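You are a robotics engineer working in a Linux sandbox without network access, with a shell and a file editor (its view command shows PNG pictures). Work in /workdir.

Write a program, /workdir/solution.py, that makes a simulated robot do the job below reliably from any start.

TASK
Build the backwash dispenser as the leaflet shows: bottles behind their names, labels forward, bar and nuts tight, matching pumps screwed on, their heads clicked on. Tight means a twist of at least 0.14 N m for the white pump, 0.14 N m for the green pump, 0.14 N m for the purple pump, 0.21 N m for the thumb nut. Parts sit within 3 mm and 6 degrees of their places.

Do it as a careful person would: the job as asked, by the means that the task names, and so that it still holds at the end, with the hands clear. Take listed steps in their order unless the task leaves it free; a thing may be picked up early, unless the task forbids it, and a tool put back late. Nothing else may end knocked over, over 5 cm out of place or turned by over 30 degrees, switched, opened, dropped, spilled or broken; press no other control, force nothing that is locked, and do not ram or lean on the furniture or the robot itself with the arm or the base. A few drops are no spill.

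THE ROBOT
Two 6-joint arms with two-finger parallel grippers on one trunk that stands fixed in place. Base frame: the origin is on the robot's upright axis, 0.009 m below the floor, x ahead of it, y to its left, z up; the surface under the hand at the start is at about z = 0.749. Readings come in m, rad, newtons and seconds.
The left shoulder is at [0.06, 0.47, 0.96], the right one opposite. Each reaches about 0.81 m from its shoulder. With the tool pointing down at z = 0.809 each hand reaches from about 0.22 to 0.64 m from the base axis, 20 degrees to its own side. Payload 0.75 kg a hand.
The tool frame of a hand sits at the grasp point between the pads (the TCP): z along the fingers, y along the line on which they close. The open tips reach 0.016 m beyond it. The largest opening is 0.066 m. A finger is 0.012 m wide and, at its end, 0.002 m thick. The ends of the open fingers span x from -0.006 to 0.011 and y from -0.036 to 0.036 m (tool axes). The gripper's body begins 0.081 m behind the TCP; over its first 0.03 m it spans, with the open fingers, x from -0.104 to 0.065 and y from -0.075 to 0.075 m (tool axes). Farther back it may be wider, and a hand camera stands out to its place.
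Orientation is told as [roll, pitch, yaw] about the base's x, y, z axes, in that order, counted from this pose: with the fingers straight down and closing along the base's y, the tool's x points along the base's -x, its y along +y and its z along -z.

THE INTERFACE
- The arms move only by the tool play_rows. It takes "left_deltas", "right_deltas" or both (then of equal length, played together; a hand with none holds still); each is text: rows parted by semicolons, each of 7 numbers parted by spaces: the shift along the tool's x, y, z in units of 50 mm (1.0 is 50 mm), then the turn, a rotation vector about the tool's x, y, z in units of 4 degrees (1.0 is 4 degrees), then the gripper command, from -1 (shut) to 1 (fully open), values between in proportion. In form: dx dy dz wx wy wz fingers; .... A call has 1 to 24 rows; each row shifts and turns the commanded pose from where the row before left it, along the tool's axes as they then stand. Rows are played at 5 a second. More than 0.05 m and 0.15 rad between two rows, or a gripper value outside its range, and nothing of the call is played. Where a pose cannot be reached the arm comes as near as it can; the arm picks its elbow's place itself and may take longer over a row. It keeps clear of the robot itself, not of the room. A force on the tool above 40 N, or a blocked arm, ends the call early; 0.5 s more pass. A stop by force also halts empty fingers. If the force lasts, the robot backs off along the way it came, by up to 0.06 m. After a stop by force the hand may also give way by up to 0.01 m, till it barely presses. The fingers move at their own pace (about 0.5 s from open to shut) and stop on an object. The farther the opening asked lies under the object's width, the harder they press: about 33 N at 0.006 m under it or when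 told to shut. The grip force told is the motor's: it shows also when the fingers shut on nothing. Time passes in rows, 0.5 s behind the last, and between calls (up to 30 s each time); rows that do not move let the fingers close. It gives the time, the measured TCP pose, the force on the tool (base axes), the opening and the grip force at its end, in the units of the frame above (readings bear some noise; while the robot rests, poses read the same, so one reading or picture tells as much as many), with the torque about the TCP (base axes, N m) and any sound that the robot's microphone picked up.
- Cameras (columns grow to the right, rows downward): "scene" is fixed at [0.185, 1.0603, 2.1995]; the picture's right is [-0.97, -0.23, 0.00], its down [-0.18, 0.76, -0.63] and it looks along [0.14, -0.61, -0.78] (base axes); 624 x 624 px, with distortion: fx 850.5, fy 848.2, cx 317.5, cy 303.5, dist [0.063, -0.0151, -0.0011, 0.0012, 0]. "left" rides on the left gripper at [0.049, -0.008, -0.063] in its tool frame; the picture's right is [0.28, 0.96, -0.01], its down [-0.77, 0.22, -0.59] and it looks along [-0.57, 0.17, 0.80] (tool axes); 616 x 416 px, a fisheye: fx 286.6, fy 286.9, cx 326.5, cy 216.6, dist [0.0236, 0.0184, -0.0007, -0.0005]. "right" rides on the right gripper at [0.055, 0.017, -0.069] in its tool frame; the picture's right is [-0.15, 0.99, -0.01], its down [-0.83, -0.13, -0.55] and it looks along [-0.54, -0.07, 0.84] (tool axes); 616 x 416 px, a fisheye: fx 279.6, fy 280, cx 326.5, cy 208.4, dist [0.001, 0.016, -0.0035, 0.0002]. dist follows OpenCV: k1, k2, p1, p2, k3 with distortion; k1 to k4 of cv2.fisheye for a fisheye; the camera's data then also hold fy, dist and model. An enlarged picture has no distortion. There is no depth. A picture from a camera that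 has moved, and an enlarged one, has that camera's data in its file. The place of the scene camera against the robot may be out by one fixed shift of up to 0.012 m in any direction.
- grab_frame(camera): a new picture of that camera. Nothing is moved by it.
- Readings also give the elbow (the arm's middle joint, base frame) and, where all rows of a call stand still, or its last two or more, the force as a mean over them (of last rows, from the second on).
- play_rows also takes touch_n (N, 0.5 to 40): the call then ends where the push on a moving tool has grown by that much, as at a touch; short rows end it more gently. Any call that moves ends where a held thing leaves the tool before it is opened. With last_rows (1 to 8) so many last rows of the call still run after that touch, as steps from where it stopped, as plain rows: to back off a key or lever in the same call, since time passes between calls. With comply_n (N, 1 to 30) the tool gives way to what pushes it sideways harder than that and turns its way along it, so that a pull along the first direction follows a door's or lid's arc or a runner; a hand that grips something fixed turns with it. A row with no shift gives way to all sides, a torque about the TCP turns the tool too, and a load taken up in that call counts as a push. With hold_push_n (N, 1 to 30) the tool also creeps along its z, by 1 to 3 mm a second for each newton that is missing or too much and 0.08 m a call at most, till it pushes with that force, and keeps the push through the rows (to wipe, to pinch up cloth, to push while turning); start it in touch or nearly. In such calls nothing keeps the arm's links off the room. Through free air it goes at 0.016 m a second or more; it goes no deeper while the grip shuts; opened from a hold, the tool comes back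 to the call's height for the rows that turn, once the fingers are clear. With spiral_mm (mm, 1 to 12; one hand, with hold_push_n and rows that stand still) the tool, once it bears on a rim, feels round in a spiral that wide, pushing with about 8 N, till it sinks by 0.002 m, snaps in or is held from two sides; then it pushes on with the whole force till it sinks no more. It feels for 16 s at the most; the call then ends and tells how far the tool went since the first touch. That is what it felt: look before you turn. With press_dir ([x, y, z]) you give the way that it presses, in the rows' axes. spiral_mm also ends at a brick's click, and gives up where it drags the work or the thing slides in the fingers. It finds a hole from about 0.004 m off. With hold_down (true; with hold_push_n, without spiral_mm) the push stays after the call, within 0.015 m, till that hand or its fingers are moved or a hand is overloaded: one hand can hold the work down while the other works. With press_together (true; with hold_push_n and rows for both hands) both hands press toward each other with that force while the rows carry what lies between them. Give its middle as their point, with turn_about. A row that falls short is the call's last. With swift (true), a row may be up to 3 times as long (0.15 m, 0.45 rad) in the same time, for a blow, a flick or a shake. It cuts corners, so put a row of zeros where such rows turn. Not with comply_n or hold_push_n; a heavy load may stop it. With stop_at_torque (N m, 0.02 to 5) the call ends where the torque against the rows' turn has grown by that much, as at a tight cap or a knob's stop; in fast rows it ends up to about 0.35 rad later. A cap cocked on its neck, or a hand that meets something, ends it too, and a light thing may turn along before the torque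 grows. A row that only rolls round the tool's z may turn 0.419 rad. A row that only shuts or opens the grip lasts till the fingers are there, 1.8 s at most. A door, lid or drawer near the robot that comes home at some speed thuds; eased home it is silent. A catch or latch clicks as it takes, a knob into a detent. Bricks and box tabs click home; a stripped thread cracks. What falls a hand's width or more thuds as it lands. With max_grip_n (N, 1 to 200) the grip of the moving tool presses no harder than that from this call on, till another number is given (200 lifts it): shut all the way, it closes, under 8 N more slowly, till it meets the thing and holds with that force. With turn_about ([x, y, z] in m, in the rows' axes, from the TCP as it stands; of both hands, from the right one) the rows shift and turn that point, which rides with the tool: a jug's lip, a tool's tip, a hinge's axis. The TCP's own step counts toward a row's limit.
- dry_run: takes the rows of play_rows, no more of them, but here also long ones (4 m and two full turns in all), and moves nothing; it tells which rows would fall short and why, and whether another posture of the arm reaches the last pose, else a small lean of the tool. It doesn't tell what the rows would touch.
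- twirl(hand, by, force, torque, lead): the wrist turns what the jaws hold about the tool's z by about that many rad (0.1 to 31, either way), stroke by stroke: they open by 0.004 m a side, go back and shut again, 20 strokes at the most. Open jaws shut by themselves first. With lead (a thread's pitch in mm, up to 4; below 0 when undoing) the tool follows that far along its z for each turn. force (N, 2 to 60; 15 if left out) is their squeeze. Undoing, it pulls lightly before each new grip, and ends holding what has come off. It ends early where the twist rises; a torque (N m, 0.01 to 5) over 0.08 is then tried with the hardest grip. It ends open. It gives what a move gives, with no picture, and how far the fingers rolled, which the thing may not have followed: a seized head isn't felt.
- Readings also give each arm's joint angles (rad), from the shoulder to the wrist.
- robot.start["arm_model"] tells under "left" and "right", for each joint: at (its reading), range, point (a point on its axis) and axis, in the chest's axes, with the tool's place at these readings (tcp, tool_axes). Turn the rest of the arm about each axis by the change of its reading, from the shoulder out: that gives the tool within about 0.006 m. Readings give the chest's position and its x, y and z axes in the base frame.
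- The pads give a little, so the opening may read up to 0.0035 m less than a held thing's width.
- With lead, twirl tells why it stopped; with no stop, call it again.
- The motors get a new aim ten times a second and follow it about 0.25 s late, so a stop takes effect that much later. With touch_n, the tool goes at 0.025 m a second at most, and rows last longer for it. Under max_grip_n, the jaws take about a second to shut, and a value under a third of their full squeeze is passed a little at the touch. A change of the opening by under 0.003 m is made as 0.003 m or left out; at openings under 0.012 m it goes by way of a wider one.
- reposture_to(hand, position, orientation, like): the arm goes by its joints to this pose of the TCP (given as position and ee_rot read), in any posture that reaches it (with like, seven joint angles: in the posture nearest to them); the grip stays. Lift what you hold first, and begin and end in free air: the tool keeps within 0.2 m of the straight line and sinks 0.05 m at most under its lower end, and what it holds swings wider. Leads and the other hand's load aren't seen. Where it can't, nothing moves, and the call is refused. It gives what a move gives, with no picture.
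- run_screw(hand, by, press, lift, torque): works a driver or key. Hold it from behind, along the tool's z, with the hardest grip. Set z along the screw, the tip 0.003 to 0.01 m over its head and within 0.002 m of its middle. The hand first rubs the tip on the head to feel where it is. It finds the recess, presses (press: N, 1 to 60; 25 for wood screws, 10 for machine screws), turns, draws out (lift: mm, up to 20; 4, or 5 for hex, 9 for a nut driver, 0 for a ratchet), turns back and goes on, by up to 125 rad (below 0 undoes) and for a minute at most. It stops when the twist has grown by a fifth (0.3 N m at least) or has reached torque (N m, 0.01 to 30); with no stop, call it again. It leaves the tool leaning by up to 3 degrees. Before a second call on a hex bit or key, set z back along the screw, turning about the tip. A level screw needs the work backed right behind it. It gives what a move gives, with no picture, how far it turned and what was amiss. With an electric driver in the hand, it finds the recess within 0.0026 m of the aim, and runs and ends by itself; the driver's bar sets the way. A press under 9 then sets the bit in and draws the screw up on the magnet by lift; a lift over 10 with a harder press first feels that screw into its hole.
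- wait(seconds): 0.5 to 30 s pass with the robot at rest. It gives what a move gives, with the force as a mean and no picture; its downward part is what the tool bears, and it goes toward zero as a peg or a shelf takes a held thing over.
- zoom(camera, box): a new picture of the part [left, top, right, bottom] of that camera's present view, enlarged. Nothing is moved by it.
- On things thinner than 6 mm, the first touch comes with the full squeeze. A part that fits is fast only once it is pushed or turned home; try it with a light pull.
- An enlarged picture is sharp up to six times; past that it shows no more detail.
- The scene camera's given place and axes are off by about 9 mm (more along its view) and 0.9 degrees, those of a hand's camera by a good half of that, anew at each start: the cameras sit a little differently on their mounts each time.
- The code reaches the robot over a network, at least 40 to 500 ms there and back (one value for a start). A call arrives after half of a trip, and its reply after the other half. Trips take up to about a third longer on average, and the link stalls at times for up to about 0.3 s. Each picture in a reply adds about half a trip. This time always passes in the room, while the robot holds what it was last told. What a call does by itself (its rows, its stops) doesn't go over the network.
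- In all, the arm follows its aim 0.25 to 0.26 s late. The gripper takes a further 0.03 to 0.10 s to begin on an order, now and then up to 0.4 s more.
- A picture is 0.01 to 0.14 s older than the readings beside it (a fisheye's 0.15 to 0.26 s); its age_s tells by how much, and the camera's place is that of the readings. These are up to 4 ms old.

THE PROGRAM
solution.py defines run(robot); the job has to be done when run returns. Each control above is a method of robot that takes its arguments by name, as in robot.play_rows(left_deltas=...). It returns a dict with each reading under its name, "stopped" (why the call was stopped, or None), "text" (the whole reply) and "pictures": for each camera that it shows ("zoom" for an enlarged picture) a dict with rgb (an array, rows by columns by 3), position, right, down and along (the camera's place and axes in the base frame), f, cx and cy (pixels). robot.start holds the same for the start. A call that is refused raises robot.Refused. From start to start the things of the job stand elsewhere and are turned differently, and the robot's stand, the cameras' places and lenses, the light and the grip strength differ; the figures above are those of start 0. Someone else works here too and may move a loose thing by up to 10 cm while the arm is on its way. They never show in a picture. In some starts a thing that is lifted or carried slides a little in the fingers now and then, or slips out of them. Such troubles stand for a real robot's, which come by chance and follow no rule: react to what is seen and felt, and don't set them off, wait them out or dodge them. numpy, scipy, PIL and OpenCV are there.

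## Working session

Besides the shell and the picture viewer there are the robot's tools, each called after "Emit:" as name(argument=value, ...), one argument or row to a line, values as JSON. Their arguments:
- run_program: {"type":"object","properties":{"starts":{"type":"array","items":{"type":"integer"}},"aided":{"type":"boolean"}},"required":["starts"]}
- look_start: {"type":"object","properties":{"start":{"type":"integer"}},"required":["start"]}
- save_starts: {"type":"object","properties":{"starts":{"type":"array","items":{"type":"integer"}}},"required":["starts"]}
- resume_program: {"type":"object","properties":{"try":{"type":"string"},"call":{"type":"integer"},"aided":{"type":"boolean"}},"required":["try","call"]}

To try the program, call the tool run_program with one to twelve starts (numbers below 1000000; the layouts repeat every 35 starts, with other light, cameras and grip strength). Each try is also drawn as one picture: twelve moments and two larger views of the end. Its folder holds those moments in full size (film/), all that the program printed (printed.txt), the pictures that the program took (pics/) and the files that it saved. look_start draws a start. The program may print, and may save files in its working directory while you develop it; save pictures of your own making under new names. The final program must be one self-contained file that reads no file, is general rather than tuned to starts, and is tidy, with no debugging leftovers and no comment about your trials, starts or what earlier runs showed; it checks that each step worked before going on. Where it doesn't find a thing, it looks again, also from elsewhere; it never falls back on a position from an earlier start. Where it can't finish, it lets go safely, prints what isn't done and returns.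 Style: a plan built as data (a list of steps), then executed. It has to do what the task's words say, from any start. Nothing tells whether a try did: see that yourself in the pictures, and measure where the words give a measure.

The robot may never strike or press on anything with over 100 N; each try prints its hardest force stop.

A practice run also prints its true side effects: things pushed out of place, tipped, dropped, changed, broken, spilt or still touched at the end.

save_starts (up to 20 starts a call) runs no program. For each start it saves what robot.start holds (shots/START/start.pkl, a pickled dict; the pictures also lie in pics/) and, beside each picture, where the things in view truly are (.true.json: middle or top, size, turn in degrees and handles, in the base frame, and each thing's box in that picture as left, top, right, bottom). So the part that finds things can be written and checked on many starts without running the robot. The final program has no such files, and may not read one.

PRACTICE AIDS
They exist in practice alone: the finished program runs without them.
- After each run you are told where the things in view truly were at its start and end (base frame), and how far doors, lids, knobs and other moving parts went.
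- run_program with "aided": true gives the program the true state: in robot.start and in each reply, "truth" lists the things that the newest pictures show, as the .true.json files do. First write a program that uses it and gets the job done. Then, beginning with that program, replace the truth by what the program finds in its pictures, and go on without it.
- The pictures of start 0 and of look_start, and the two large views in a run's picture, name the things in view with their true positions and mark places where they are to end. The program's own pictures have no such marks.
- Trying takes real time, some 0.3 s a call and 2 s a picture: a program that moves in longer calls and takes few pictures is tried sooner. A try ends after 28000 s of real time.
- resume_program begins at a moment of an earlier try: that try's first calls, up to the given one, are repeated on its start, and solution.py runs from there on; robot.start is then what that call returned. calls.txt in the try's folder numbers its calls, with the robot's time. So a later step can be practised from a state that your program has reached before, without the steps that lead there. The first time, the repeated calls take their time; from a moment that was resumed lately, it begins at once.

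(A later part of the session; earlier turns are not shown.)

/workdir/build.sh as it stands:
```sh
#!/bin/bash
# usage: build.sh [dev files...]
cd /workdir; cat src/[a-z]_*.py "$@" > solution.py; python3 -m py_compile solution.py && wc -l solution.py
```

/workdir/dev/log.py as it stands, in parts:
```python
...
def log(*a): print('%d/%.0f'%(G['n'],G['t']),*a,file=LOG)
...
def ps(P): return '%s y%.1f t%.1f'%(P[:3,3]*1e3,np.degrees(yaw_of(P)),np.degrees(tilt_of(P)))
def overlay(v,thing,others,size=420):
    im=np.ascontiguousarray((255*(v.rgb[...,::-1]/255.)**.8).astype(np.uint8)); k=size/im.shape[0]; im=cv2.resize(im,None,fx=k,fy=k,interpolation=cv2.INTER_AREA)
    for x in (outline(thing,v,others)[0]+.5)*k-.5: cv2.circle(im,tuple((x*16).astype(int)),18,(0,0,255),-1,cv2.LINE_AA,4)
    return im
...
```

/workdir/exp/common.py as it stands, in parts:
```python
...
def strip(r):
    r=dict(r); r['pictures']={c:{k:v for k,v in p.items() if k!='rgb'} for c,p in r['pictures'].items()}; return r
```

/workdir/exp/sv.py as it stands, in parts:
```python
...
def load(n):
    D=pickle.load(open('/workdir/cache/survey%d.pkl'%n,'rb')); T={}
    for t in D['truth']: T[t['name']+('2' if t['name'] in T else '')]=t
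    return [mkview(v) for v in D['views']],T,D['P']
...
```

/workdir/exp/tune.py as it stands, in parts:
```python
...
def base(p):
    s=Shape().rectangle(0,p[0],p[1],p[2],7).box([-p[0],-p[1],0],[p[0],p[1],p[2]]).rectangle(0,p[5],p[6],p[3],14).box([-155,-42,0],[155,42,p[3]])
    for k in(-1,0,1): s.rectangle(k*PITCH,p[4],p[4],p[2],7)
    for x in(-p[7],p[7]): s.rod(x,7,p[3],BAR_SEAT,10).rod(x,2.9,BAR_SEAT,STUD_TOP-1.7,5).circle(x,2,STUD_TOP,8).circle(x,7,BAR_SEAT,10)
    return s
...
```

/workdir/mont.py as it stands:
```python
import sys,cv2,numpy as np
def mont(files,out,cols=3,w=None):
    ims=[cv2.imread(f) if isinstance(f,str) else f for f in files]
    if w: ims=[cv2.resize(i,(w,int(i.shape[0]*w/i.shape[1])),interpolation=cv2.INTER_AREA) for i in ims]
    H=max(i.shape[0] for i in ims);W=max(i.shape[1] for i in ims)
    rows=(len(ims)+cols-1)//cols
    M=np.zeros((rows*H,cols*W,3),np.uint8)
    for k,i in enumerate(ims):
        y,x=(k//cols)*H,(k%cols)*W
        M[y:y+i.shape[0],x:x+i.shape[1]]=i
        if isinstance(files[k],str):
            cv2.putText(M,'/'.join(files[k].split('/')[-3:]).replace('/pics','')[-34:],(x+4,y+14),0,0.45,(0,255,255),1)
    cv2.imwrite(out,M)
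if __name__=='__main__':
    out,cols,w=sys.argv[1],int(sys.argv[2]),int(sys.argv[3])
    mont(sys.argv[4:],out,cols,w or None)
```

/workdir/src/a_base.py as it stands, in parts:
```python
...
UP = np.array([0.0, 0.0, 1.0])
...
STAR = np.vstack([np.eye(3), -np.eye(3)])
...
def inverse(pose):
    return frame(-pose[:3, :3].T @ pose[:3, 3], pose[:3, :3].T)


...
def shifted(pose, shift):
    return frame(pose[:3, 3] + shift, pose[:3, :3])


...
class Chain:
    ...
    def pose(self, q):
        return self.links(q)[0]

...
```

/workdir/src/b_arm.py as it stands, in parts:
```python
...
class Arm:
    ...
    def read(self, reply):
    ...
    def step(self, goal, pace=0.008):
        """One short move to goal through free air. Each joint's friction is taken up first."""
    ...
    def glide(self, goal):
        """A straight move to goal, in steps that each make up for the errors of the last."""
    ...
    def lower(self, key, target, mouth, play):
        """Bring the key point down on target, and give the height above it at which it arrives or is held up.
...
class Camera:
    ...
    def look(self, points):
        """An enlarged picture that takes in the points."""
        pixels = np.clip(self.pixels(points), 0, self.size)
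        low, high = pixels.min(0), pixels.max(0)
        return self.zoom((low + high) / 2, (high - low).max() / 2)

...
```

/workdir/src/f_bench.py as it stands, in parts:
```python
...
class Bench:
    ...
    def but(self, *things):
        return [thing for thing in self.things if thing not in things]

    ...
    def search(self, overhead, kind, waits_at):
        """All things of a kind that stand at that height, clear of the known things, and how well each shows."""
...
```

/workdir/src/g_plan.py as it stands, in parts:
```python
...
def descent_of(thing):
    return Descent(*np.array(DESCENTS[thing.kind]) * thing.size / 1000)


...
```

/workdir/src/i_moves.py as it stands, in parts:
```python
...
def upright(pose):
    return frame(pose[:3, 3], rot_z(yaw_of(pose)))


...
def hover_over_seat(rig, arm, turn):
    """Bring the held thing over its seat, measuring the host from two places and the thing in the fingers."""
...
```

View /workdir/v/a.jpg

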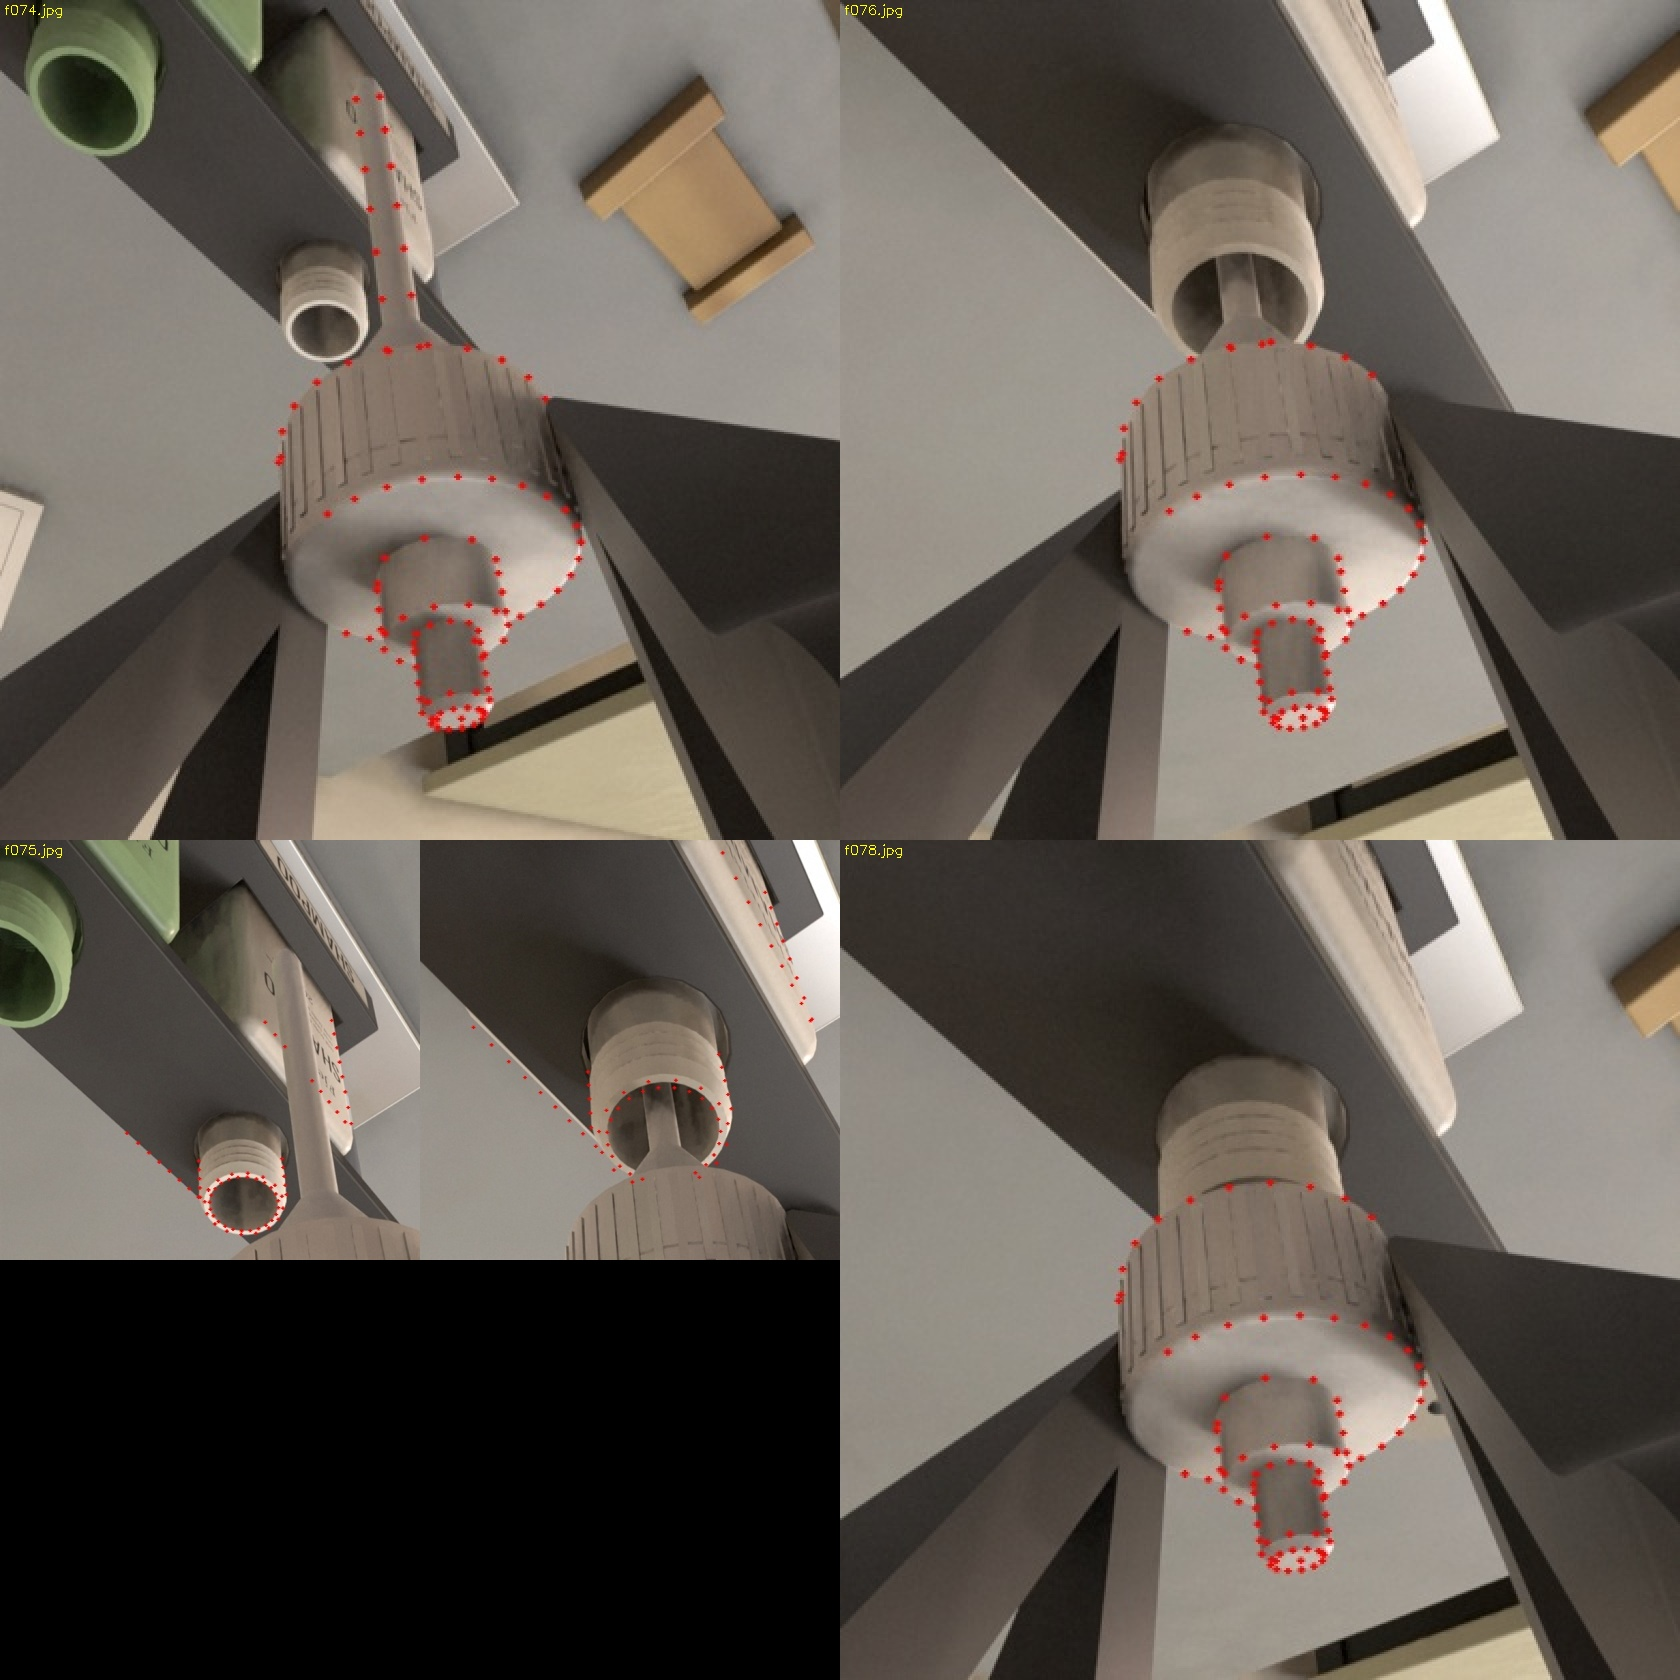

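```bash
cd /workdir && cat > exp/ins.py <<'E'
import sys,glob,re,numpy as np
kind=sys.argv[1]
for r in sys.argv[2:]:
  for d in sorted(glob.glob('/workdir/runs/%s_start*'%r)):
    L=[re.sub(' +',' ',l.rstrip()).replace('[ ','[') for l in open(d+'/log.txt')]; out=[]; on=False; g=False
    for l in L:
        if ' pick ' in l: on=kind in l.split(' lean')[0]; g=False; lean=l.split('lean ')[1][:3]
        if on and ' grasp ' in l and not g: g=True; out.append('| l'+lean)
        elif on and g and ' lower m' in l and ' m0.0' not in l:
            t=l.split(' F ')[0].split()[3:]; out.append('%s F%.0f'%(t[-1].split('/')[1],float(l.split()[-1].strip(']') or l.split()[-2])))
        if on and g and ' seated ' in l: v=l.split('[')[1].strip(' ]').split(); out.append('>'+v[2]); on=False
    if out: print(d[-2:],' '.join(out)[:200])
E
python3 exp/ins.py pump 036 037 038; grep -E "J white pump |J white sh|found (base|white pump|white bot)" runs/038_start61/log.txt
```

```text
45 | l0.5 0.3 F3 >7.5 | l0.2 0.3 F3 >7.2 | l0.0 -0.2 F3 >6.2
50 | l0.9 0.0 F2 >7.7 | l0.6 0.2 F0 >6.5 | l0.7 7.5 F13 0.4 F4 >6.9
54 | l0.4 -0.0 F3 >5.3 | l0.2 0.4 F3 >4.2 | l0.2 -0.0 F-1 >5.3
56 | l0.3 0.3 F4 >7.3 | l0.0 5.2 F15 5.4 F10 -0.8 F8 >5.8 | l0.0 -0.1 F3 >5.4
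57 | l0.0 -1.0 F2 >4.6 | l0.1 -0.4 F3 >5.1 | l0.2 -0.8 F4 >4.7
52 | l0.2 -0.3 F5 >4.9 | l0.5 -0.8 F3 >6. | l0.6 -1.1 F4 >3.5
58 | l0.3 0.3 F3 >6.9 | l0.1 -0.5 F7 >5.9 | l0.1 -0.3 F6 >5.6
59 | l0.4 0.3 F5 >7. | l0.3 -0.4 F3 >5. | l0.3 0.5 F3 >6.1
61 | l0.4 4.5 F11 4.6 F7 4.3 F10 5.3 F7 5.1 F8 5.5 F10 4.7 F8 4.5 F9 5.5 F9
62 | l0.4 -0.7 F-1 >5.5 | l0.2 -0.1 F7 >6.2 | l0.4 -0.5 F5 >6.
64 | l0.3 -0.3 F5 >6.8 | l0.4 0.4 F8 >8. | l0.5 -0.0 F5 >7.3
65 | l0.5 0.4 F4 >6.6 | l0.3 0.3 F3 >5.9 | l0.2 -0.6 F8 >6.7
61/108    found base [ 454.6 -102.6  732.4] y88.9 t0.0 s0.959
61/108    found white bottle [379.8 194.5 734.5] y64.6 t0.0 s0.959
61/108    found white pump [ 471.4 -382.1  829.5] y0.0 t0.0 s0.959
986/1421 J white shampoo bottle [-75.1  -0.1  -0.1] 0 0
986/1421 J white pump head [ 305.3  124.9 -142.8] 69 0
986/1421 J white pump [229.6 312.9   0.7] -23 101
```

```bash
cd /workdir && cat > exp/sz.py <<'E'
import sys,glob,re,pickle,numpy as np
for r in sys.argv[1:]:
  for d in sorted(glob.glob('/workdir/runs/%s_start*'%r)):
    try: T=pickle.load(open(d+'/trail.pkl','rb'))
    except: continue
    s=float(re.search(r'found base.* s([\d.]+)',open(d+'/log.txt').read()).group(1)); S={}
    for n,tr in T[:40]:
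        for t in tr: S.setdefault(t['name'],t['size'])
    print(d[-2:],s,'true %.3f'%(S['dispenser base'][0]/.31),'%.3f'%(S['locking bar'][0]/.304),[np.int_(np.array(S[k])*1e3+.5).tolist() for k in ('white pump','white shampoo bottle','thumb nut','white pump head') if k in S])
E
python3 exp/sz.py 037 038; W=200 ./lg 038 61 690 708 'fit'; python3 exp/ins.py nut 037 038;  python3 exp/ins.py head 037 038
```

```text
50 1.042 true 1.045 1.046 [[33, 33, 124], [54, 54, 123], [28, 28, 15], [26, 49, 22]]
51 0.978 true 0.977 0.980 [[31, 31, 117], [51, 51, 116], [26, 26, 14], [24, 46, 21]]
52 1.054 true 1.055 1.053 [[34, 34, 125], [55, 55, 124], [28, 28, 15], [26, 49, 22]]
53 0.924 true 0.926 0.924 [[30, 30, 110], [48, 48, 109], [25, 25, 13], [23, 43, 19]]
54 1.031 true 1.029 1.030 [[33, 33, 123], [54, 54, 122], [28, 28, 14], [26, 48, 22]]
55 0.94 true 0.942 0.941 [[30, 30, 112], [49, 49, 111], [25, 25, 13], [24, 44, 20]]
56 0.999 true 0.997 0.997 [[32, 32, 119], [52, 52, 118], [27, 27, 14], [25, 46, 21]]
57 1.061 true 1.061 1.059 [[34, 34, 126], [55, 55, 125], [29, 29, 15], [26, 49, 22]]
51 0.978 true 0.977 0.980 [[31, 31, 117], [51, 51, 116], [26, 26, 14], [24, 46, 21]]
52 1.053 true 1.055 1.053 [[34, 34, 125], [55, 55, 124], [28, 28, 15], [26, 49, 22]]
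53 0.922 true 0.926 0.924 [[30, 30, 110], [48, 48, 109], [25, 25, 13], [23, 43, 19]]
55 0.939 true 0.942 0.941 [[30, 30, 112], [49, 49, 111], [25, 25, 13], [24, 44, 20]]
58 0.937 true 0.939 0.937 [[30, 30, 112], [49, 49, 111], [25, 25, 13], [23, 44, 20]]
59 1.042 true 1.039 1.039 [[33, 33, 124], [54, 54, 123], [28, 28, 15], [26, 48, 22]]
60 1.079 true 1.077 1.079 [[35, 35, 128], [56, 56, 127], [29, 29, 15], [27, 50, 23]]
61 0.959 true 0.955 0.957 [[31, 31, 114], [50, 50, 113], [26, 26, 13], [24, 44, 20]]
62 1.052 true 1.052 1.053 [[34, 34, 125], [55, 55, 124], [28, 28, 15], [26, 49, 22]]
64 1.062 true 1.061 1.059 [[34, 34, 126], [55, 55, 125], [29, 29, 15], [27, 49, 22]]
65 1.045 true 1.045 1.046 [[33, 33, 124], [54, 54, 123], [28, 28, 15], [26, 49, 22]]
694 fit#71 white pump 0.70 [-0.6 -0.3 0.2 0. 0. -0.] [470.2 -382.4 830.1] y-0.0 t0.0 T[475 -381 806] y-178 t0
50 | l0.0 | l0.0 -0.1 F5 >5.6 | l0.6 -1.4 F2 >5.1
53 | l0.0 0.5 F7 >7.6
54 | l0.0 0.3 F2 -1.0 F3 | l0.0 0.1 F6 >6.9 | l0.5 1.4 F13 >9.1
55 | l0.0 0.3 F1 -1.5 F2 -0.1 F2 | l0.0 1.5 F11 >6.6 | l0.5 0.8 F13 >7.
56 | l0.0 -1.3 F2 0.2 F2 | l0.0 1.0 F15 >7.5 | l0.4 1.9 F13 >8.
57 | l0.3 0.2 F2 >7.2 | l0.1 -0.6 F7 >6.2
51 | l0.2
52 | l0.0 | l0.0 1.2 F12 >8.5 | l0.7 1.2 F11 >7.7
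55 | l0.0 -0.6 F2 -0.2 F2
58 | l0.3 -0.0 F5 >6. | l0.0 1.0 F11 >6.2
59 | l0.0 0.1 F3 0.0 F2 -0.3 F4 | l0.1 2.0 F16 >8.6 | l0.4 1.8 F12 >9.
60 | l0.0 | l0.1
61 | l0.1 | l0.0 -0.4 F6 >6. | l0.6 0.5 F10 >6.5
62 | l0.0 | l0.1 -0.6 F0 0.3 F1 -1.2 F4 0.2 F3 -0.7 F3 | l0.6 -0.2 F4 >6.2 | l0.1 -0.2 F3 >6.1
64 | l0.1 1.0 F14 >8.8 | l0.6 0.9 F11 >8.7
65 | l0.0 | l0.0 1.1 F14 >9.1 | l0.6 0.2 F8 >6.9
50 | l0.1 | l0.5 -1.4 F-1 -1.2 F3 0.3 F1 -0.2 F3 -1.7 F1 -0.4 F4 | l0.3 | l0.5 1.8 F10 >5.5 | l0.3 3.8 F12 >7.8 | l0.0 0.6 F11 >4.7
52 | l0.0
54 | l0.0 | l0.4 2.0 F10 >5.5 | l0.1 1.6 F12 >5.3 | l0.0 1.8 F12 >4.9
56 | l0.0 | l0.2 2.1 F11 >6.5 | l0.0 1.6 F12 >4.9 | l0.0 2.0 F10 >6.
57 | l0.0 1.1 F13 >4.9 | l0.0 0.2 F12 >3.6 | l0.0 1.0 F10 >4.3
52 | l0.0 | l0.0 1.1 F13 >4.7 | l0.3 2.0 F10 >5.7 | l0.0 | l0.5 2.0 F12 >5.
58 | l0.0 -0.2 F3 -1.4 F3 0.4 F3 | l0.3 1.0 F10 >4.4 | l0.1 0.7 F12 >3.9 | l0.0 1.5 F10 >4.8
59 | l0.2 1.8 F10 >5.1 | l0.1 1.9 F10 >5.2 | l0.1 1.3 F11 >4.5
60 | l0.0
62 | l0.2 | l0.4 1.1 F10 >5.5 | l0.0 0.3 F9 >4.2 | l0.0 1.7 F10 >4.9
64 | l0.2 1.1 F10 >4.9 | l0.3 2.2 F10 >5.9 | l0.5 1.4 F12 >4.5
65 | l0.0 | l0.2 -0.6 F1 -1.4 F3 -1.5 F2 0.1 F4 | l0.4 1.3 F10 >5.4 | l0.3 1.6 F12 >4.6 | l0.1 0.3 F10 >5.4
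```

```bash
cd /workdir && grep "STEP 10" runs/038_start61/log.txt | head -1; cat > dev/e3.py <<'E'

G['stop']=11
def insert(rig, arm, turn):
    thing, (_, mouth, caught, loose) = arm.held, descent_of(arm.held)
    aim = loose - 0.001
    hover_over_seat(rig, arm, turn)
    for offset in [(0,0),(-1,0),(-2,0),(-3,0),(-4,0),(-5,0),(1,0),(2,0),(-2,1),(-2,-1),(-3,1),(-3,-1),(-2,2),(-2,-2),(-3,2),(-3,-2)]:
        seat = shifted(thing.seat @ turn, upright(arm.pose)[:3, :2] @ offset / 1000)
        arm.step(shifted(seat @ inverse(arm.hold), UP * (mouth + 0.017)))
        h=aim + arm.lower(arm.hold[:3, 3], seat[:3, 3] + UP * aim, mouth - aim, 0.0005)
        thing.pose=arm.pose@arm.hold
        v=arm.camera.look(thing.place+0.03*STAR); cv2.imwrite('c%d_%d.jpg'%offset,overlay(v,thing.host,rig.bench.but(thing.host),600))
        log('TRY',offset,'%.1f'%(h*1e3),ps(thing.pose),tr(thing),tr(thing.host))
        arm.glide(shifted(arm.pose, UP * 0.025))
    raise SystemError
E
./build.sh dev/log.py dev/e3.py
```

```text
688/1046 STEP 10 screw the white pump tight cpu36
2359 solution.py
```

Emit:
resume_program(
  try="038_start61",
  call=688,
  aided=true,
)

```text
start 61: the program ran to its end; ended at 1381 s after 310 calls; force stops 0; side effects: bw pump white is still touched; picture: runs/039_start61/film.png
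truly, at the start (base frame, m): dispenser base middle [0.456, -0.101, 0.792], turned -91.0 degrees; white shampoo bottle middle [0.379, 0.195, 0.79], turned -25.0 degrees; green conditioner bottle middle [0.413, 0.34, 0.79], turned -83.0 degrees; purple toner bottle middle [0.502, 0.096, 0.79], turned 99.0 degrees; locking bar middle [0.286, 0.188, 0.749], turned 84.0 degrees; white pump middle [0.475, -0.381, 0.806], turned -178.0 degrees; white pump head middle [0.308, -0.349, 0.744], turned -61.0 degrees; green pump middle [0.505, -0.496, 0.806], turned -7.0 degrees; green pump head middle [0.277, -0.463, 0.744], turned -128.0 degrees; purple pump middle [0.49, -0.439, 0.806], turned -130.0 degrees; purple pump head middle [0.375, -0.395, 0.744], turned 127.0 degrees; thumb nut middle [0.262, -0.229, 0.74], turned -63.0 degrees; thumb nut middle [0.359, -0.271, 0.74], turned 109.0 degrees; pump stand middle [0.49, -0.439, 0.782], turned -75.0 degrees; bar rest middle [0.289, 0.189, 0.74], turned -89.0 degrees
truly, at the end (base frame, m): dispenser base middle [0.343, -0.029, 0.792], turned -102.0 degrees; white shampoo bottle middle [0.357, 0.041, 0.802], turned -103.0 degrees; green conditioner bottle middle [0.343, -0.029, 0.802], turned -102.0 degrees; purple toner bottle middle [0.328, -0.099, 0.802], turned -101.0 degrees; locking bar middle [0.342, -0.03, 0.835], turned -102.0 degrees; white pump middle [0.355, 0.04, 0.845], turned -34.0 degrees; white pump head middle [0.308, -0.349, 0.744], turned -61.0 degrees; green pump middle [0.505, -0.496, 0.806], turned -7.0 degrees; green pump head middle [0.277, -0.463, 0.744], turned -128.0 degrees; purple pump middle [0.49, -0.439, 0.806], turned -130.0 degrees; purple pump head middle [0.375, -0.395, 0.744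], turned 127.0 degrees; thumb nut middle [0.37, 0.1, 0.845], turned 123.0 degrees; thumb nut middle [0.315, -0.158, 0.845], turned 133.0 degrees; bar rest middle [0.289, 0.189, 0.74], turned -89.0 degrees; leaflet middle [0.724, -0.139, 0.864], turned -90.0 degrees
     ~~~~~~~~~^^^^^^^^
  File "solution.py", line 2088, in fit_pump
    carry_in(rig, pump)
    ~~~~~~~~^^^^^^^^^^^
  File "solution.py", line 1863, in carry_in
    insert(rig, leg.arm, turn)
    ~~~~~~^^^^^^^^^^^^^^^^^^^^
  File "solution.py", line 2359, in insert
    raise SystemError
SystemError
```

```bash
cd /workdir && W=200 ./lg 039 61 0 2000 'TRY|fit'; cd runs/039_start61; python3 ../../mont.py /workdir/v/a.jpg 3 500 c0_0.jpg c-1_0.jpg c-2_0.jpg c-3_0.jpg c1_0.jpg c-2_1.jpg
```

```text
698 fit#1 white pump 0.69 [-0.9 0. 0.3 0. 0. -0.] [470. -382.1 830.2] y-0.0 t0.0 T[475 -381 806] y-178 t0
716 fit#2 white pump 0.69 [-0.6 -0.2 -0.5 18.1 -2.4 -7.4] [469.4 -382.1 926.4] y-0.4 t0.9 T[475 -382 903] y-178 t0
718 fit#3 white bottle 0.84 [-0.4 -0.7 0.3 0. -0. -1.6] [357.2 38.7 745.5] y-102.3 t0.7 T[358 41 802] y-102 t0
719 fit#4 white pump 0.76 [0.2 0.3 -0.1 13.6 -5.4 -2.] [361.7 -43.8 958.8] y144.8 t1.3 T[364 -44 936] y-33 t1
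726 fit#5 white bottle 0.72 [0.1 0.7 -0.9 -0. 0. -0.3] [357.3 39.4 744.6] y-102.3 t0.7 T[358 41 802] y-102 t0
727 fit#6 white pump 0.73 [-0.2 -0.1 -0.1 4.8 2.1 -6.3] [356.1 40.4 885.3] y144.7 t0.6 T[358 40 862] y-32 t1
742 TRY (0, 0) 5.7 [356.8 39.7 851.] y144.8 t0.7 T[358 39 828] y-32 t1 T[358 40 802] y-102 t0
754 TRY (-1, 0) 5.8 [356.7 40.3 851.1] y145.0 t0.6 T[358 40 828] y-32 t1 T[357 41 802] y-102 t0
773 TRY (-2, 0) 12.6 [357.6 42.8 857.9] y144.9 t0.9 T[359 43 835] y-32 t1 T[358 41 802] y-102 t0
787 TRY (-3, 0) 12.3 [358.2 43.7 857.6] y145.2 t0.9 T[360 43 835] y-32 t1 T[358 42 802] y-102 t0
806 TRY (-4, 0) 12.3 [358.7 44.3 857.6] y144.4 t2.5 T[360 44 835] y-33 t1 T[359 42 802] y-102 t0
817 TRY (-5, 0) 11.7 [358.4 45. 857.] y144.7 t0.6 T[359 43 834] y-33 t2 T[359 42 802] y-102 t0
840 TRY (1, 0) 12.1 [356.4 40.3 857.4] y144.7 t3.0 T[358 40 835] y-33 t1 T[359 41 802] y-102 t0
858 TRY (2, 0) 12.4 [355.8 38.9 857.7] y145.0 t1.2 T[357 39 835] y-33 t1 T[358 41 802] y-102 t0
876 TRY (-2, 1) 12.5 [358.7 42.4 857.8] y144.7 t0.5 T[360 42 835] y-33 t1 T[359 41 802] y-102 t0
897 TRY (-2, -1) 11.9 [357.5 42.9 857.2] y144.8 t1.7 T[359 43 834] y-33 t1 T[359 42 802] y-102 t0
915 TRY (-3, 1) 12.3 [358.9 42.9 857.6] y144.5 t2.0 T[360 43 835] y-34 t1 T[359 41 802] y-102 t0
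927 TRY (-3, -1) 12.2 [357.5 44.7 857.5] y145.1 t1.2 T[359 44 835] y-33 t1 T[359 42 802] y-102 t1
943 TRY (-2, 2) 12.2 [359.4 42. 857.5] y144.9 t0.8 T[360 41 835] y-34 t1 T[359 42 802] y-102 t0
958 TRY (-2, -2) 11.9 [356.5 43.6 857.2] y144.7 t2.4 T[358 43 835] y-34 t1 T[359 42 802] y-102 t0
976 TRY (-3, 2) 12.1 [359.9 42.9 857.4] y144.7 t0.6 T[361 42 835] y-34 t2 T[359 42 802] y-102 t0
996 TRY (-3, -2) 12.2 [357.2 44.4 857.5] y144.7 t2.3 T[359 44 835] y-34 t1 T[358 42 802] y-103 t0
```

View /workdir/v/a.jpg

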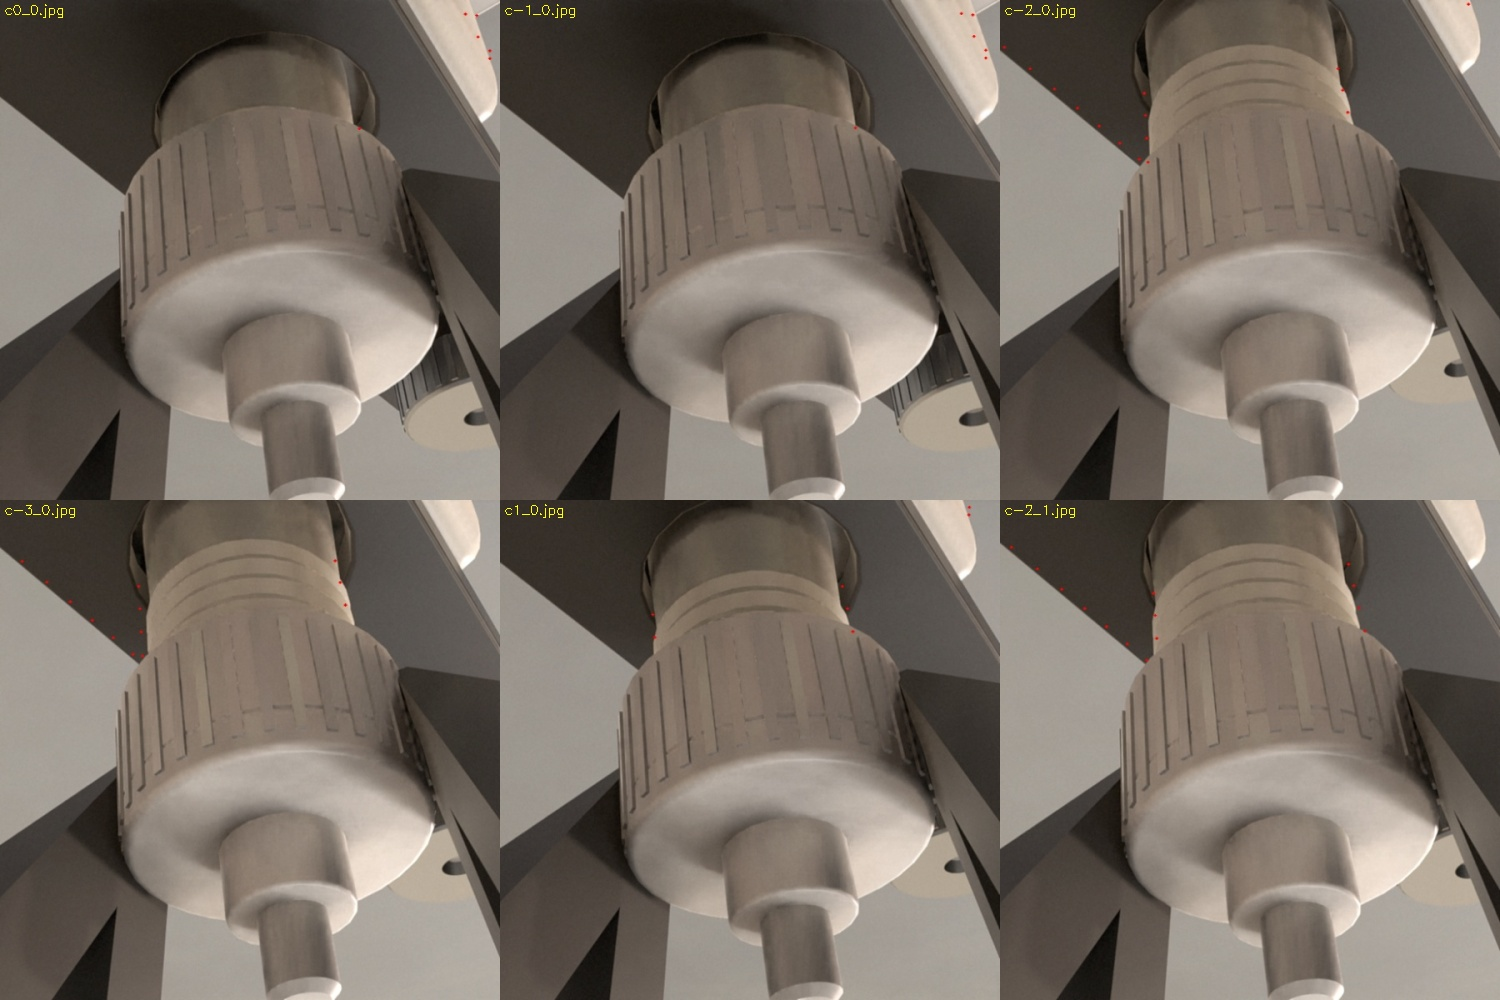

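```bash
cd /workdir && cat dev/ring.py; sed -n 1,30p dev/common.py | cut -c1-200; ls exp cache | tr '\n' ' '; echo; W=170 N=30 ./lg 038 60 60 800 'pick|tow|STEP'; W=170 N=16 ./lg 038 64 155 210 'tow|lower|pull|fit.*base|!!|EXC|found base';  W=170 ./lg 038 64 515 526 'fit'; W=170 ./lg 038 52 475 486 'pick|fit'
```

```text
G['stop']=1
_run2=run
def run(robot):
    _run2(robot); rig=G['rig']; B=rig.bench; OUT=[]
    near=lambda k:min(B.all(k),key=lambda t:rig.nearest_arm(t.place).distance(t.place))
    for k,h in(('nut',22),('head',30),('pump',35),('stud',35),('bottle',135),('bar',25)):
        t=near(k); a=rig.nearest_arm(t.place); V=[]
        p=a.drawn_in(plumb_grip(a,t.place+UP*h/1000,0))[:3,3]-UP*TIP
        rig.travel(a,a.drawn_in(plumb_grip(a,p+UP*.02,-2.36))); a.lower(np.array([0,0,TIP]),p,0,.002)
        for i in range(4):
            if i: roll(a,1.571)
            for v in [a.camera.look_at(t,.008)]+([a.camera.wide()] if k=='stud' else []): V.append(dict(rgb=v.rgb,f=v.f,centre=v.centre,pose=v.pose,tool=v.tool,opening=v.opening,carried=[]))
        OUT.append((k,t.pose,t.size,V[::2] if k=='stud' else V))
        if k=='stud': OUT.append(('base',B.base.pose,t.size,V[1::2]))
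        a.glide(a.drawn_in(shifted(a.pose,UP*.02)))
    pickle.dump(OUT,open('/workdir/cache/ring%d.pkl'%start_no(),'wb'))


import pickle,os,re,time
np.set_printoptions(precision=1,suppress=True,linewidth=200)
def start_no(): return int(re.search(r'start(\d+)',os.getcwd()).group(1))
def setup(robot):
    for c in HANDS+('scene',):
        if c not in robot.start['pictures']: robot.start['pictures'][c]=robot.grab_frame(camera=c)['pictures'][c]
    arms={h:Arm(robot,h) for h in HANDS}; cams={h:Camera(robot,h,arms.get(h)) for h in HANDS+('scene',)}
    f='/workdir/cache/cal%d.pkl'%start_no()
    if os.path.exists(f):
        E=pickle.load(open(f,'rb'))
        for h in HANDS: arms[h].errors=E[h]; arms[h].told_mount=E[h+'m']
        cams['scene'].errors=E['scene']
        if robot.start['t']<.5:
            for h in ('right','left'): arms[h].swing([rest_posture(arms[h])])
    else:
        (P,c,e),views=calibrate(arms,cams); print('calib',c,e)
        pickle.dump({h:arms[h].errors for h in HANDS}|{h+'m':arms[h].told_mount for h in HANDS}|{'scene':cams['scene'].errors},open(f,'wb'))
    return arms,cams
TR={}
def truth(robot,cam='scene'):
    T=robot.grab_frame(camera=cam)['truth']; T=T['things'] if isinstance(T,dict) else T
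    seen=set()
    for t in T:
        n=t['name']
        if n in seen: n+='2'
        seen.add(n); TR[n]=t
    return TR
def show(robot,*names,cam='scene'):
cache: bench0.pkl bench1.pkl bench10.pkl bench12.pkl bench13.pkl bench2.pkl bench3.pkl bench4.pkl bench5.pkl bench6.pkl bench8.pkl bench9.pkl cal35.pkl cal36.pkl cal37.pkl cal38.pkl cal39.pkl cal40.pkl cal41.pkl cal43.pkl cal44.pkl cal45.pkl cal47.pkl cal48.pkl cal7.pkl ck ring38.pkl ring45.pkl ring7.pkl survey0.pkl survey1.pkl survey10.pkl survey12.pkl survey13.pkl survey2.pkl survey3.pkl survey4.pkl survey5.pkl survey6.pkl survey8.pkl survey9.pkl  exp: bias.py common.py fake.py fit.py fit2.py ins.py layouts.py ring.py sfm.py shapefit.py sv.py sz.py t1.py tune.py 
61 STEP 1 find the bottles' labels cpu19
61 STEP 2 bring the base within reach cpu19
61 pick nut right lean 0.0 cost 0.5 r 0.35->0.37 to [420. -375. 730.4] y-22.5 t0.0
97 pick white head right lean 0.0 cost 0.7 r 0.41->0.41 to [470. -450. 730.4] y7.5 t0.0
139 pick nut right lean 0.1 cost 0.5 r 0.46->0.42 to [470. -400. 730.4] y-67.5 t0.0
176 pick bar left lean 0.0 cost 21.7 r 0.53->0.49 to [545. 425. 730.4] y180.0 t0.0
211 tow 1 [372. -61.6] [390.9 19.]
250 tow 1 [372.4 -34.3] [368.4 33.3]
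287 tow 0 [586.2 -190.8] [494.8 -250.6]
325 STEP 3 read the names on the base cpu42
327 STEP 4 stand the white bottle behind its name cpu42
327 pick white bottle left lean 0.7 cost 3.1 r 0.68->0.57 to [570. 225. 730.4] y-60.0 t0.0
368 pick white bottle left lean 0.5 cost 0.9 r 0.57->0.61 to [397. -41.4 743.3] y-65.4 t0.0
425 STEP 5 stand the green bottle behind its name cpu44
425 pick green bottle left lean 0.7 cost 3.9 r 0.68->0.64 to [495. 0. 730.4] y45.0 t0.0
465 pick green bottle right lean 0.6 cost 1.5 r 0.64->0.51 to [431.3 -115.4 742.3] y-65.2 t0.0
538 STEP 6 stand the purple bottle behind its name cpu45
538 pick purple bottle left lean 0.5 cost 2.7 r 0.60->0.62 to [495. 25. 730.4] y-120.0 t0.0
579 pick purple bottle right lean 0.6 cost 1.3 r 0.66->0.49 to [464.4 -189.4 743.2] y-65.2 t0.0
641 STEP 7 lay the locking bar on cpu47
641 pick bar left lean 0.0 cost 20.6 r 0.49->0.49 to [545. 425. 730.4] y180.0 t0.0
678 pick bar left lean 0.0 cost 20.6 r 0.49->0.49 to [545. 400. 730.4] y180.0 t0.0
718 pick bar left lean 0.0 cost 20.5 r 0.49->0.49 to [545. 400. 730.4] y180.0 t0.0
752 pick bar left lean 0.0 cost 20.5 r 0.49->0.49 to [545. 400. 730.4] y180.0 t0.0
160 lower m12.0 0.5/21.2 1.5/17.9 0.7/15.9 0.4/14.4 0.9/11.7 0.7/9.6 1.0/9.6 0.3/7.7 0.7/4.4 0.7/0.2 F [-12.5 -4. 1.2]
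162 pull [-16.3 0.5 4.2] [-5.8 -3.8 -0.7] F [21.7 7.1 -0.7] w12.2
163 pull [-5.2 0.3 3.6] [-5.1 -2.4 -0.2] F [20.3 6.3 -1.5] w11.9
164 pull [-6.7 0.6 3.2] [-6.6 -1.5 0.3] F [22.6 8.5 -3.8] w11.3
165 pull [-3.8 0.4 2.1] [-4.1 -1.5 -0.1] F [20.2 3.6 -1.3] w11.0
166 pull [-7.4 1. 3.4] [-7.1 -2.9 -0.1] F [18.7 2.5 -1.7] w11.0
167 pull [-9. 1.6 3.1] [-7.7 -2.7 -0.2] F [18.3 0.2 -3.7] w11.0
168 pull [-9.5 2.1 2.1] [-8.2 -2.3 0.2] F [19.9 -2.2 -4.7] w11.0
169 pull [-7.7 2.1 1.6] [-6.6 -1. 0.] F [19.4 -5.6 -4.8] w11.0
170 pull [-7.4 2.4 1.6] [-8.3 3.2 0.9] F [19.2 -5.5 -5.7] w9.9
171 pull [-7.7 2.4 1.1] [-8.2 2.5 0.4] F [17.1 -5.4 -5.4] w9.0
172 pull [-9.6 3. 1.3] [-10.2 3.2 0.7] F [17.4 -5.5 -5.7] w8.1
173 pull [-9.3 2.9 1.1] [-9.8 3. 0.8] F [15.9 -4.8 -9.6] w7.2
174 pull [-10.9 3.4 -0.8] [-10.2 3.9 0.8] F [16.2 -6. -9.3] w6.4
175 !! stopped in row 2 (right hand): the held thing left the tool
175 pull [-10.3 2.8 -0.7] [-12.9 13.1 9.2] F [3.3 1.6 0.6] w0.0
518 fit#57 bar 0.84 [0.6 0.3 0.3 0.7 -8.6 -0.8] [548.1 520.8 768.2] y179.9 t0.7 T[552 521 771] y180 t0
520 fit#58 base 0.63 [-0. -0.3 1.4 0. 0. -1.9] [362. 12.9 736.5] y118.6 t0.0 T[367 14 800] y119 t0
521 fit#59 bar 0.78 [-0.3 0.1 0. -1.3 3.2 1.3] [384.1 64.3 903.1] y119.1 t2.3 T[388 65 906] y119 t3
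525 fit#60 base 0.42 NO [-0.6 -0.6 -0.6 0. 0. -4.] [361.4 12.3 736.] y118.4 t0.0 T[367 14 800] y119 t0
479 fit#42 base 0.67 [0.2 -0.8 0.4 0. 0. -1.7] [382.6 -37.3 751.1] y89.4 t0.0 T[383 -32 810] y90 t0
480 fit#43 green bottle 0.84 [0.6 2. 0.8 5.2 -6.9 -5.5] [382.8 -37.3 764.9] y89.8 t0.4 T[383 -32 822] y90 t0
480 pick purple bottle left lean 0.3 cost 0.3 r 0.56->0.54 to [383.5 41.7 763.7] y89.4 t0.0
485 fit#44 purple bottle 0.38 NO [5.9 -9.1 -0.2 0. 0. 78.1] [553.7 186.5 751.7] y109.2 t0.0 T[551 192 809] y113 t0
```

```bash
cd /workdir && W=170 N=16 ./lg 038 64 176 210 'tow|lower|pull|fit.*base|!!|EXC|found base'; W=170 ./lg 038 52 100 160 'tow|MOVED|fit'; W=170 ./lg 038 59 100 160 'tow|MOVED|fit';  cd runs/038_start55; python3 ../../mont.py /workdir/v/a.jpg 2 500 f023.jpg $(ls pics/*zoom*png | sed -n 1p); ls pics | tail -3; ls film
```

```text
181 fit#9 base 0.51 [3.8 -8.3 0.2 0. 0. -39.4] [439.1 -16.1 737.7] y92.8 t0.0 T[444 -38 800] y93 t0
181 fit#10 base 0.51 [-0.1 -0.1 -0. 0. 0. -1.2] [439. -16.2 737.7] y92.7 t0.0 T[444 -38 800] y93 t0
181 tow 1 [432.1 130.2] [293.3 143.9]
187 fit#11 base 0.42 [0.1 -1.6 -2.5 0. 0. -1.3] [439.1 -17.8 735.2] y92.6 t0.0 T[444 -38 800] y93 t0
201 lower m12.0 0.7/22.8 0.5/19.0 1.0/15.0 0.6/13.6 0.2/12.5 0.6/11.7 0.7/9.9 2.1/9.1 1.4/6.3 1.0/2.2 1.6/1.9 0.3/0.4 F [3.8 -2.8 1.1]
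208 fit#12 base 0.15 NO [-4.2 -11.6 -1. 0. 0. 1.7] [531.5 15. 734.2] y135.1 t0.0 T[444 -39 800] y93 t0
208 EXC Setback the base didn't follow the pull
100 fit#7 nut 0.79 [0.1 -0.6 -0.8 0. 0. 0.] [411.1 -197.6 752.4] y0.0 t0.0 T[412 -193 754] y-105 t0
117 fit#8 nut 0.91 [0.3 -0.2 -0.3 0.1 -3.6 0.5] [412.3 -197.1 783.3] y-0.1 t0.4 T[413 -193 785] y-105 t0
121 fit#9 nut 0.88 [0. 0.1 -0.1 -1.8 1.2 -0.3] [521.4 -299.8 791.] y-15.1 t0.3 T[523 -295 793] y-120 t0
134 fit#10 nut 0.83 [-0.6 -0. 0. 0. 0. 0.] [520.3 -299.8 752.7] y-15.1 t0.0 T[522 -294 754] y-120 t0
141 MOVED purple toner bottle [0. -5. 0.] yaw 6.0 tilt 0 since 134
141 fit#11 bar 0.84 [0.3 -1.2 -0.8 0. 0. 2.6] [467. 230.5 763.8] y67.6 t0.0 T[464 236 762] y-112 t0
157 MOVED purple toner bottle [6. -4. 0.] yaw 2.0 tilt 0 since 141
157 fit#12 bar 0.82 [-0. -0.6 0.5 2.8 8.2 1.1] [466.6 229.4 794.] y67.7 t0.8 T[463 235 793] y-112 t0
107 fit#4 nut 0.87 [-0.5 -0.3 0.5 0. 0. 0.] [295.2 -149.8 736.6] y7.4 t0.0 T[291 -155 742] y-68 t0
107 tow 1 [589.6 108.3] [303.6 106.6]
112 fit#5 base 0.80 [-0.8 -0. -0.3 0. 0. -4.1] [547.2 -29.3 735.1] y72.9 t0.0 T[545 -38 798] y-108 t0
156 MOVED white shampoo bottle [-6. 3. 0.] yaw -1.0 tilt 0 since 112
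157 fit#6 base 0.73 [3.6 11.8 0.7 0. 0. 38.4] [435.6 -13.9 735.8] y118.2 t0.0 T[433 -21 798] y-62 t0
157 fit#7 base 0.73 [-0. -0. 0. 0. 0. 0.2] [435.6 -14. 735.9] y118.2 t0.0 T[433 -21 798] y-62 t0
157 tow 1 [367.6 112.7] [298.4 61.6]
485_zoom.png
488_scene.json
488_scene.png
00_0s.png
01_25s.png
02_63s.png
03_95s.png
04_129s.png
05_180s.png
06_222s.png
07_308s.png
08_384s.png
09_483s.png
10_666s.png
11_674s.png
```

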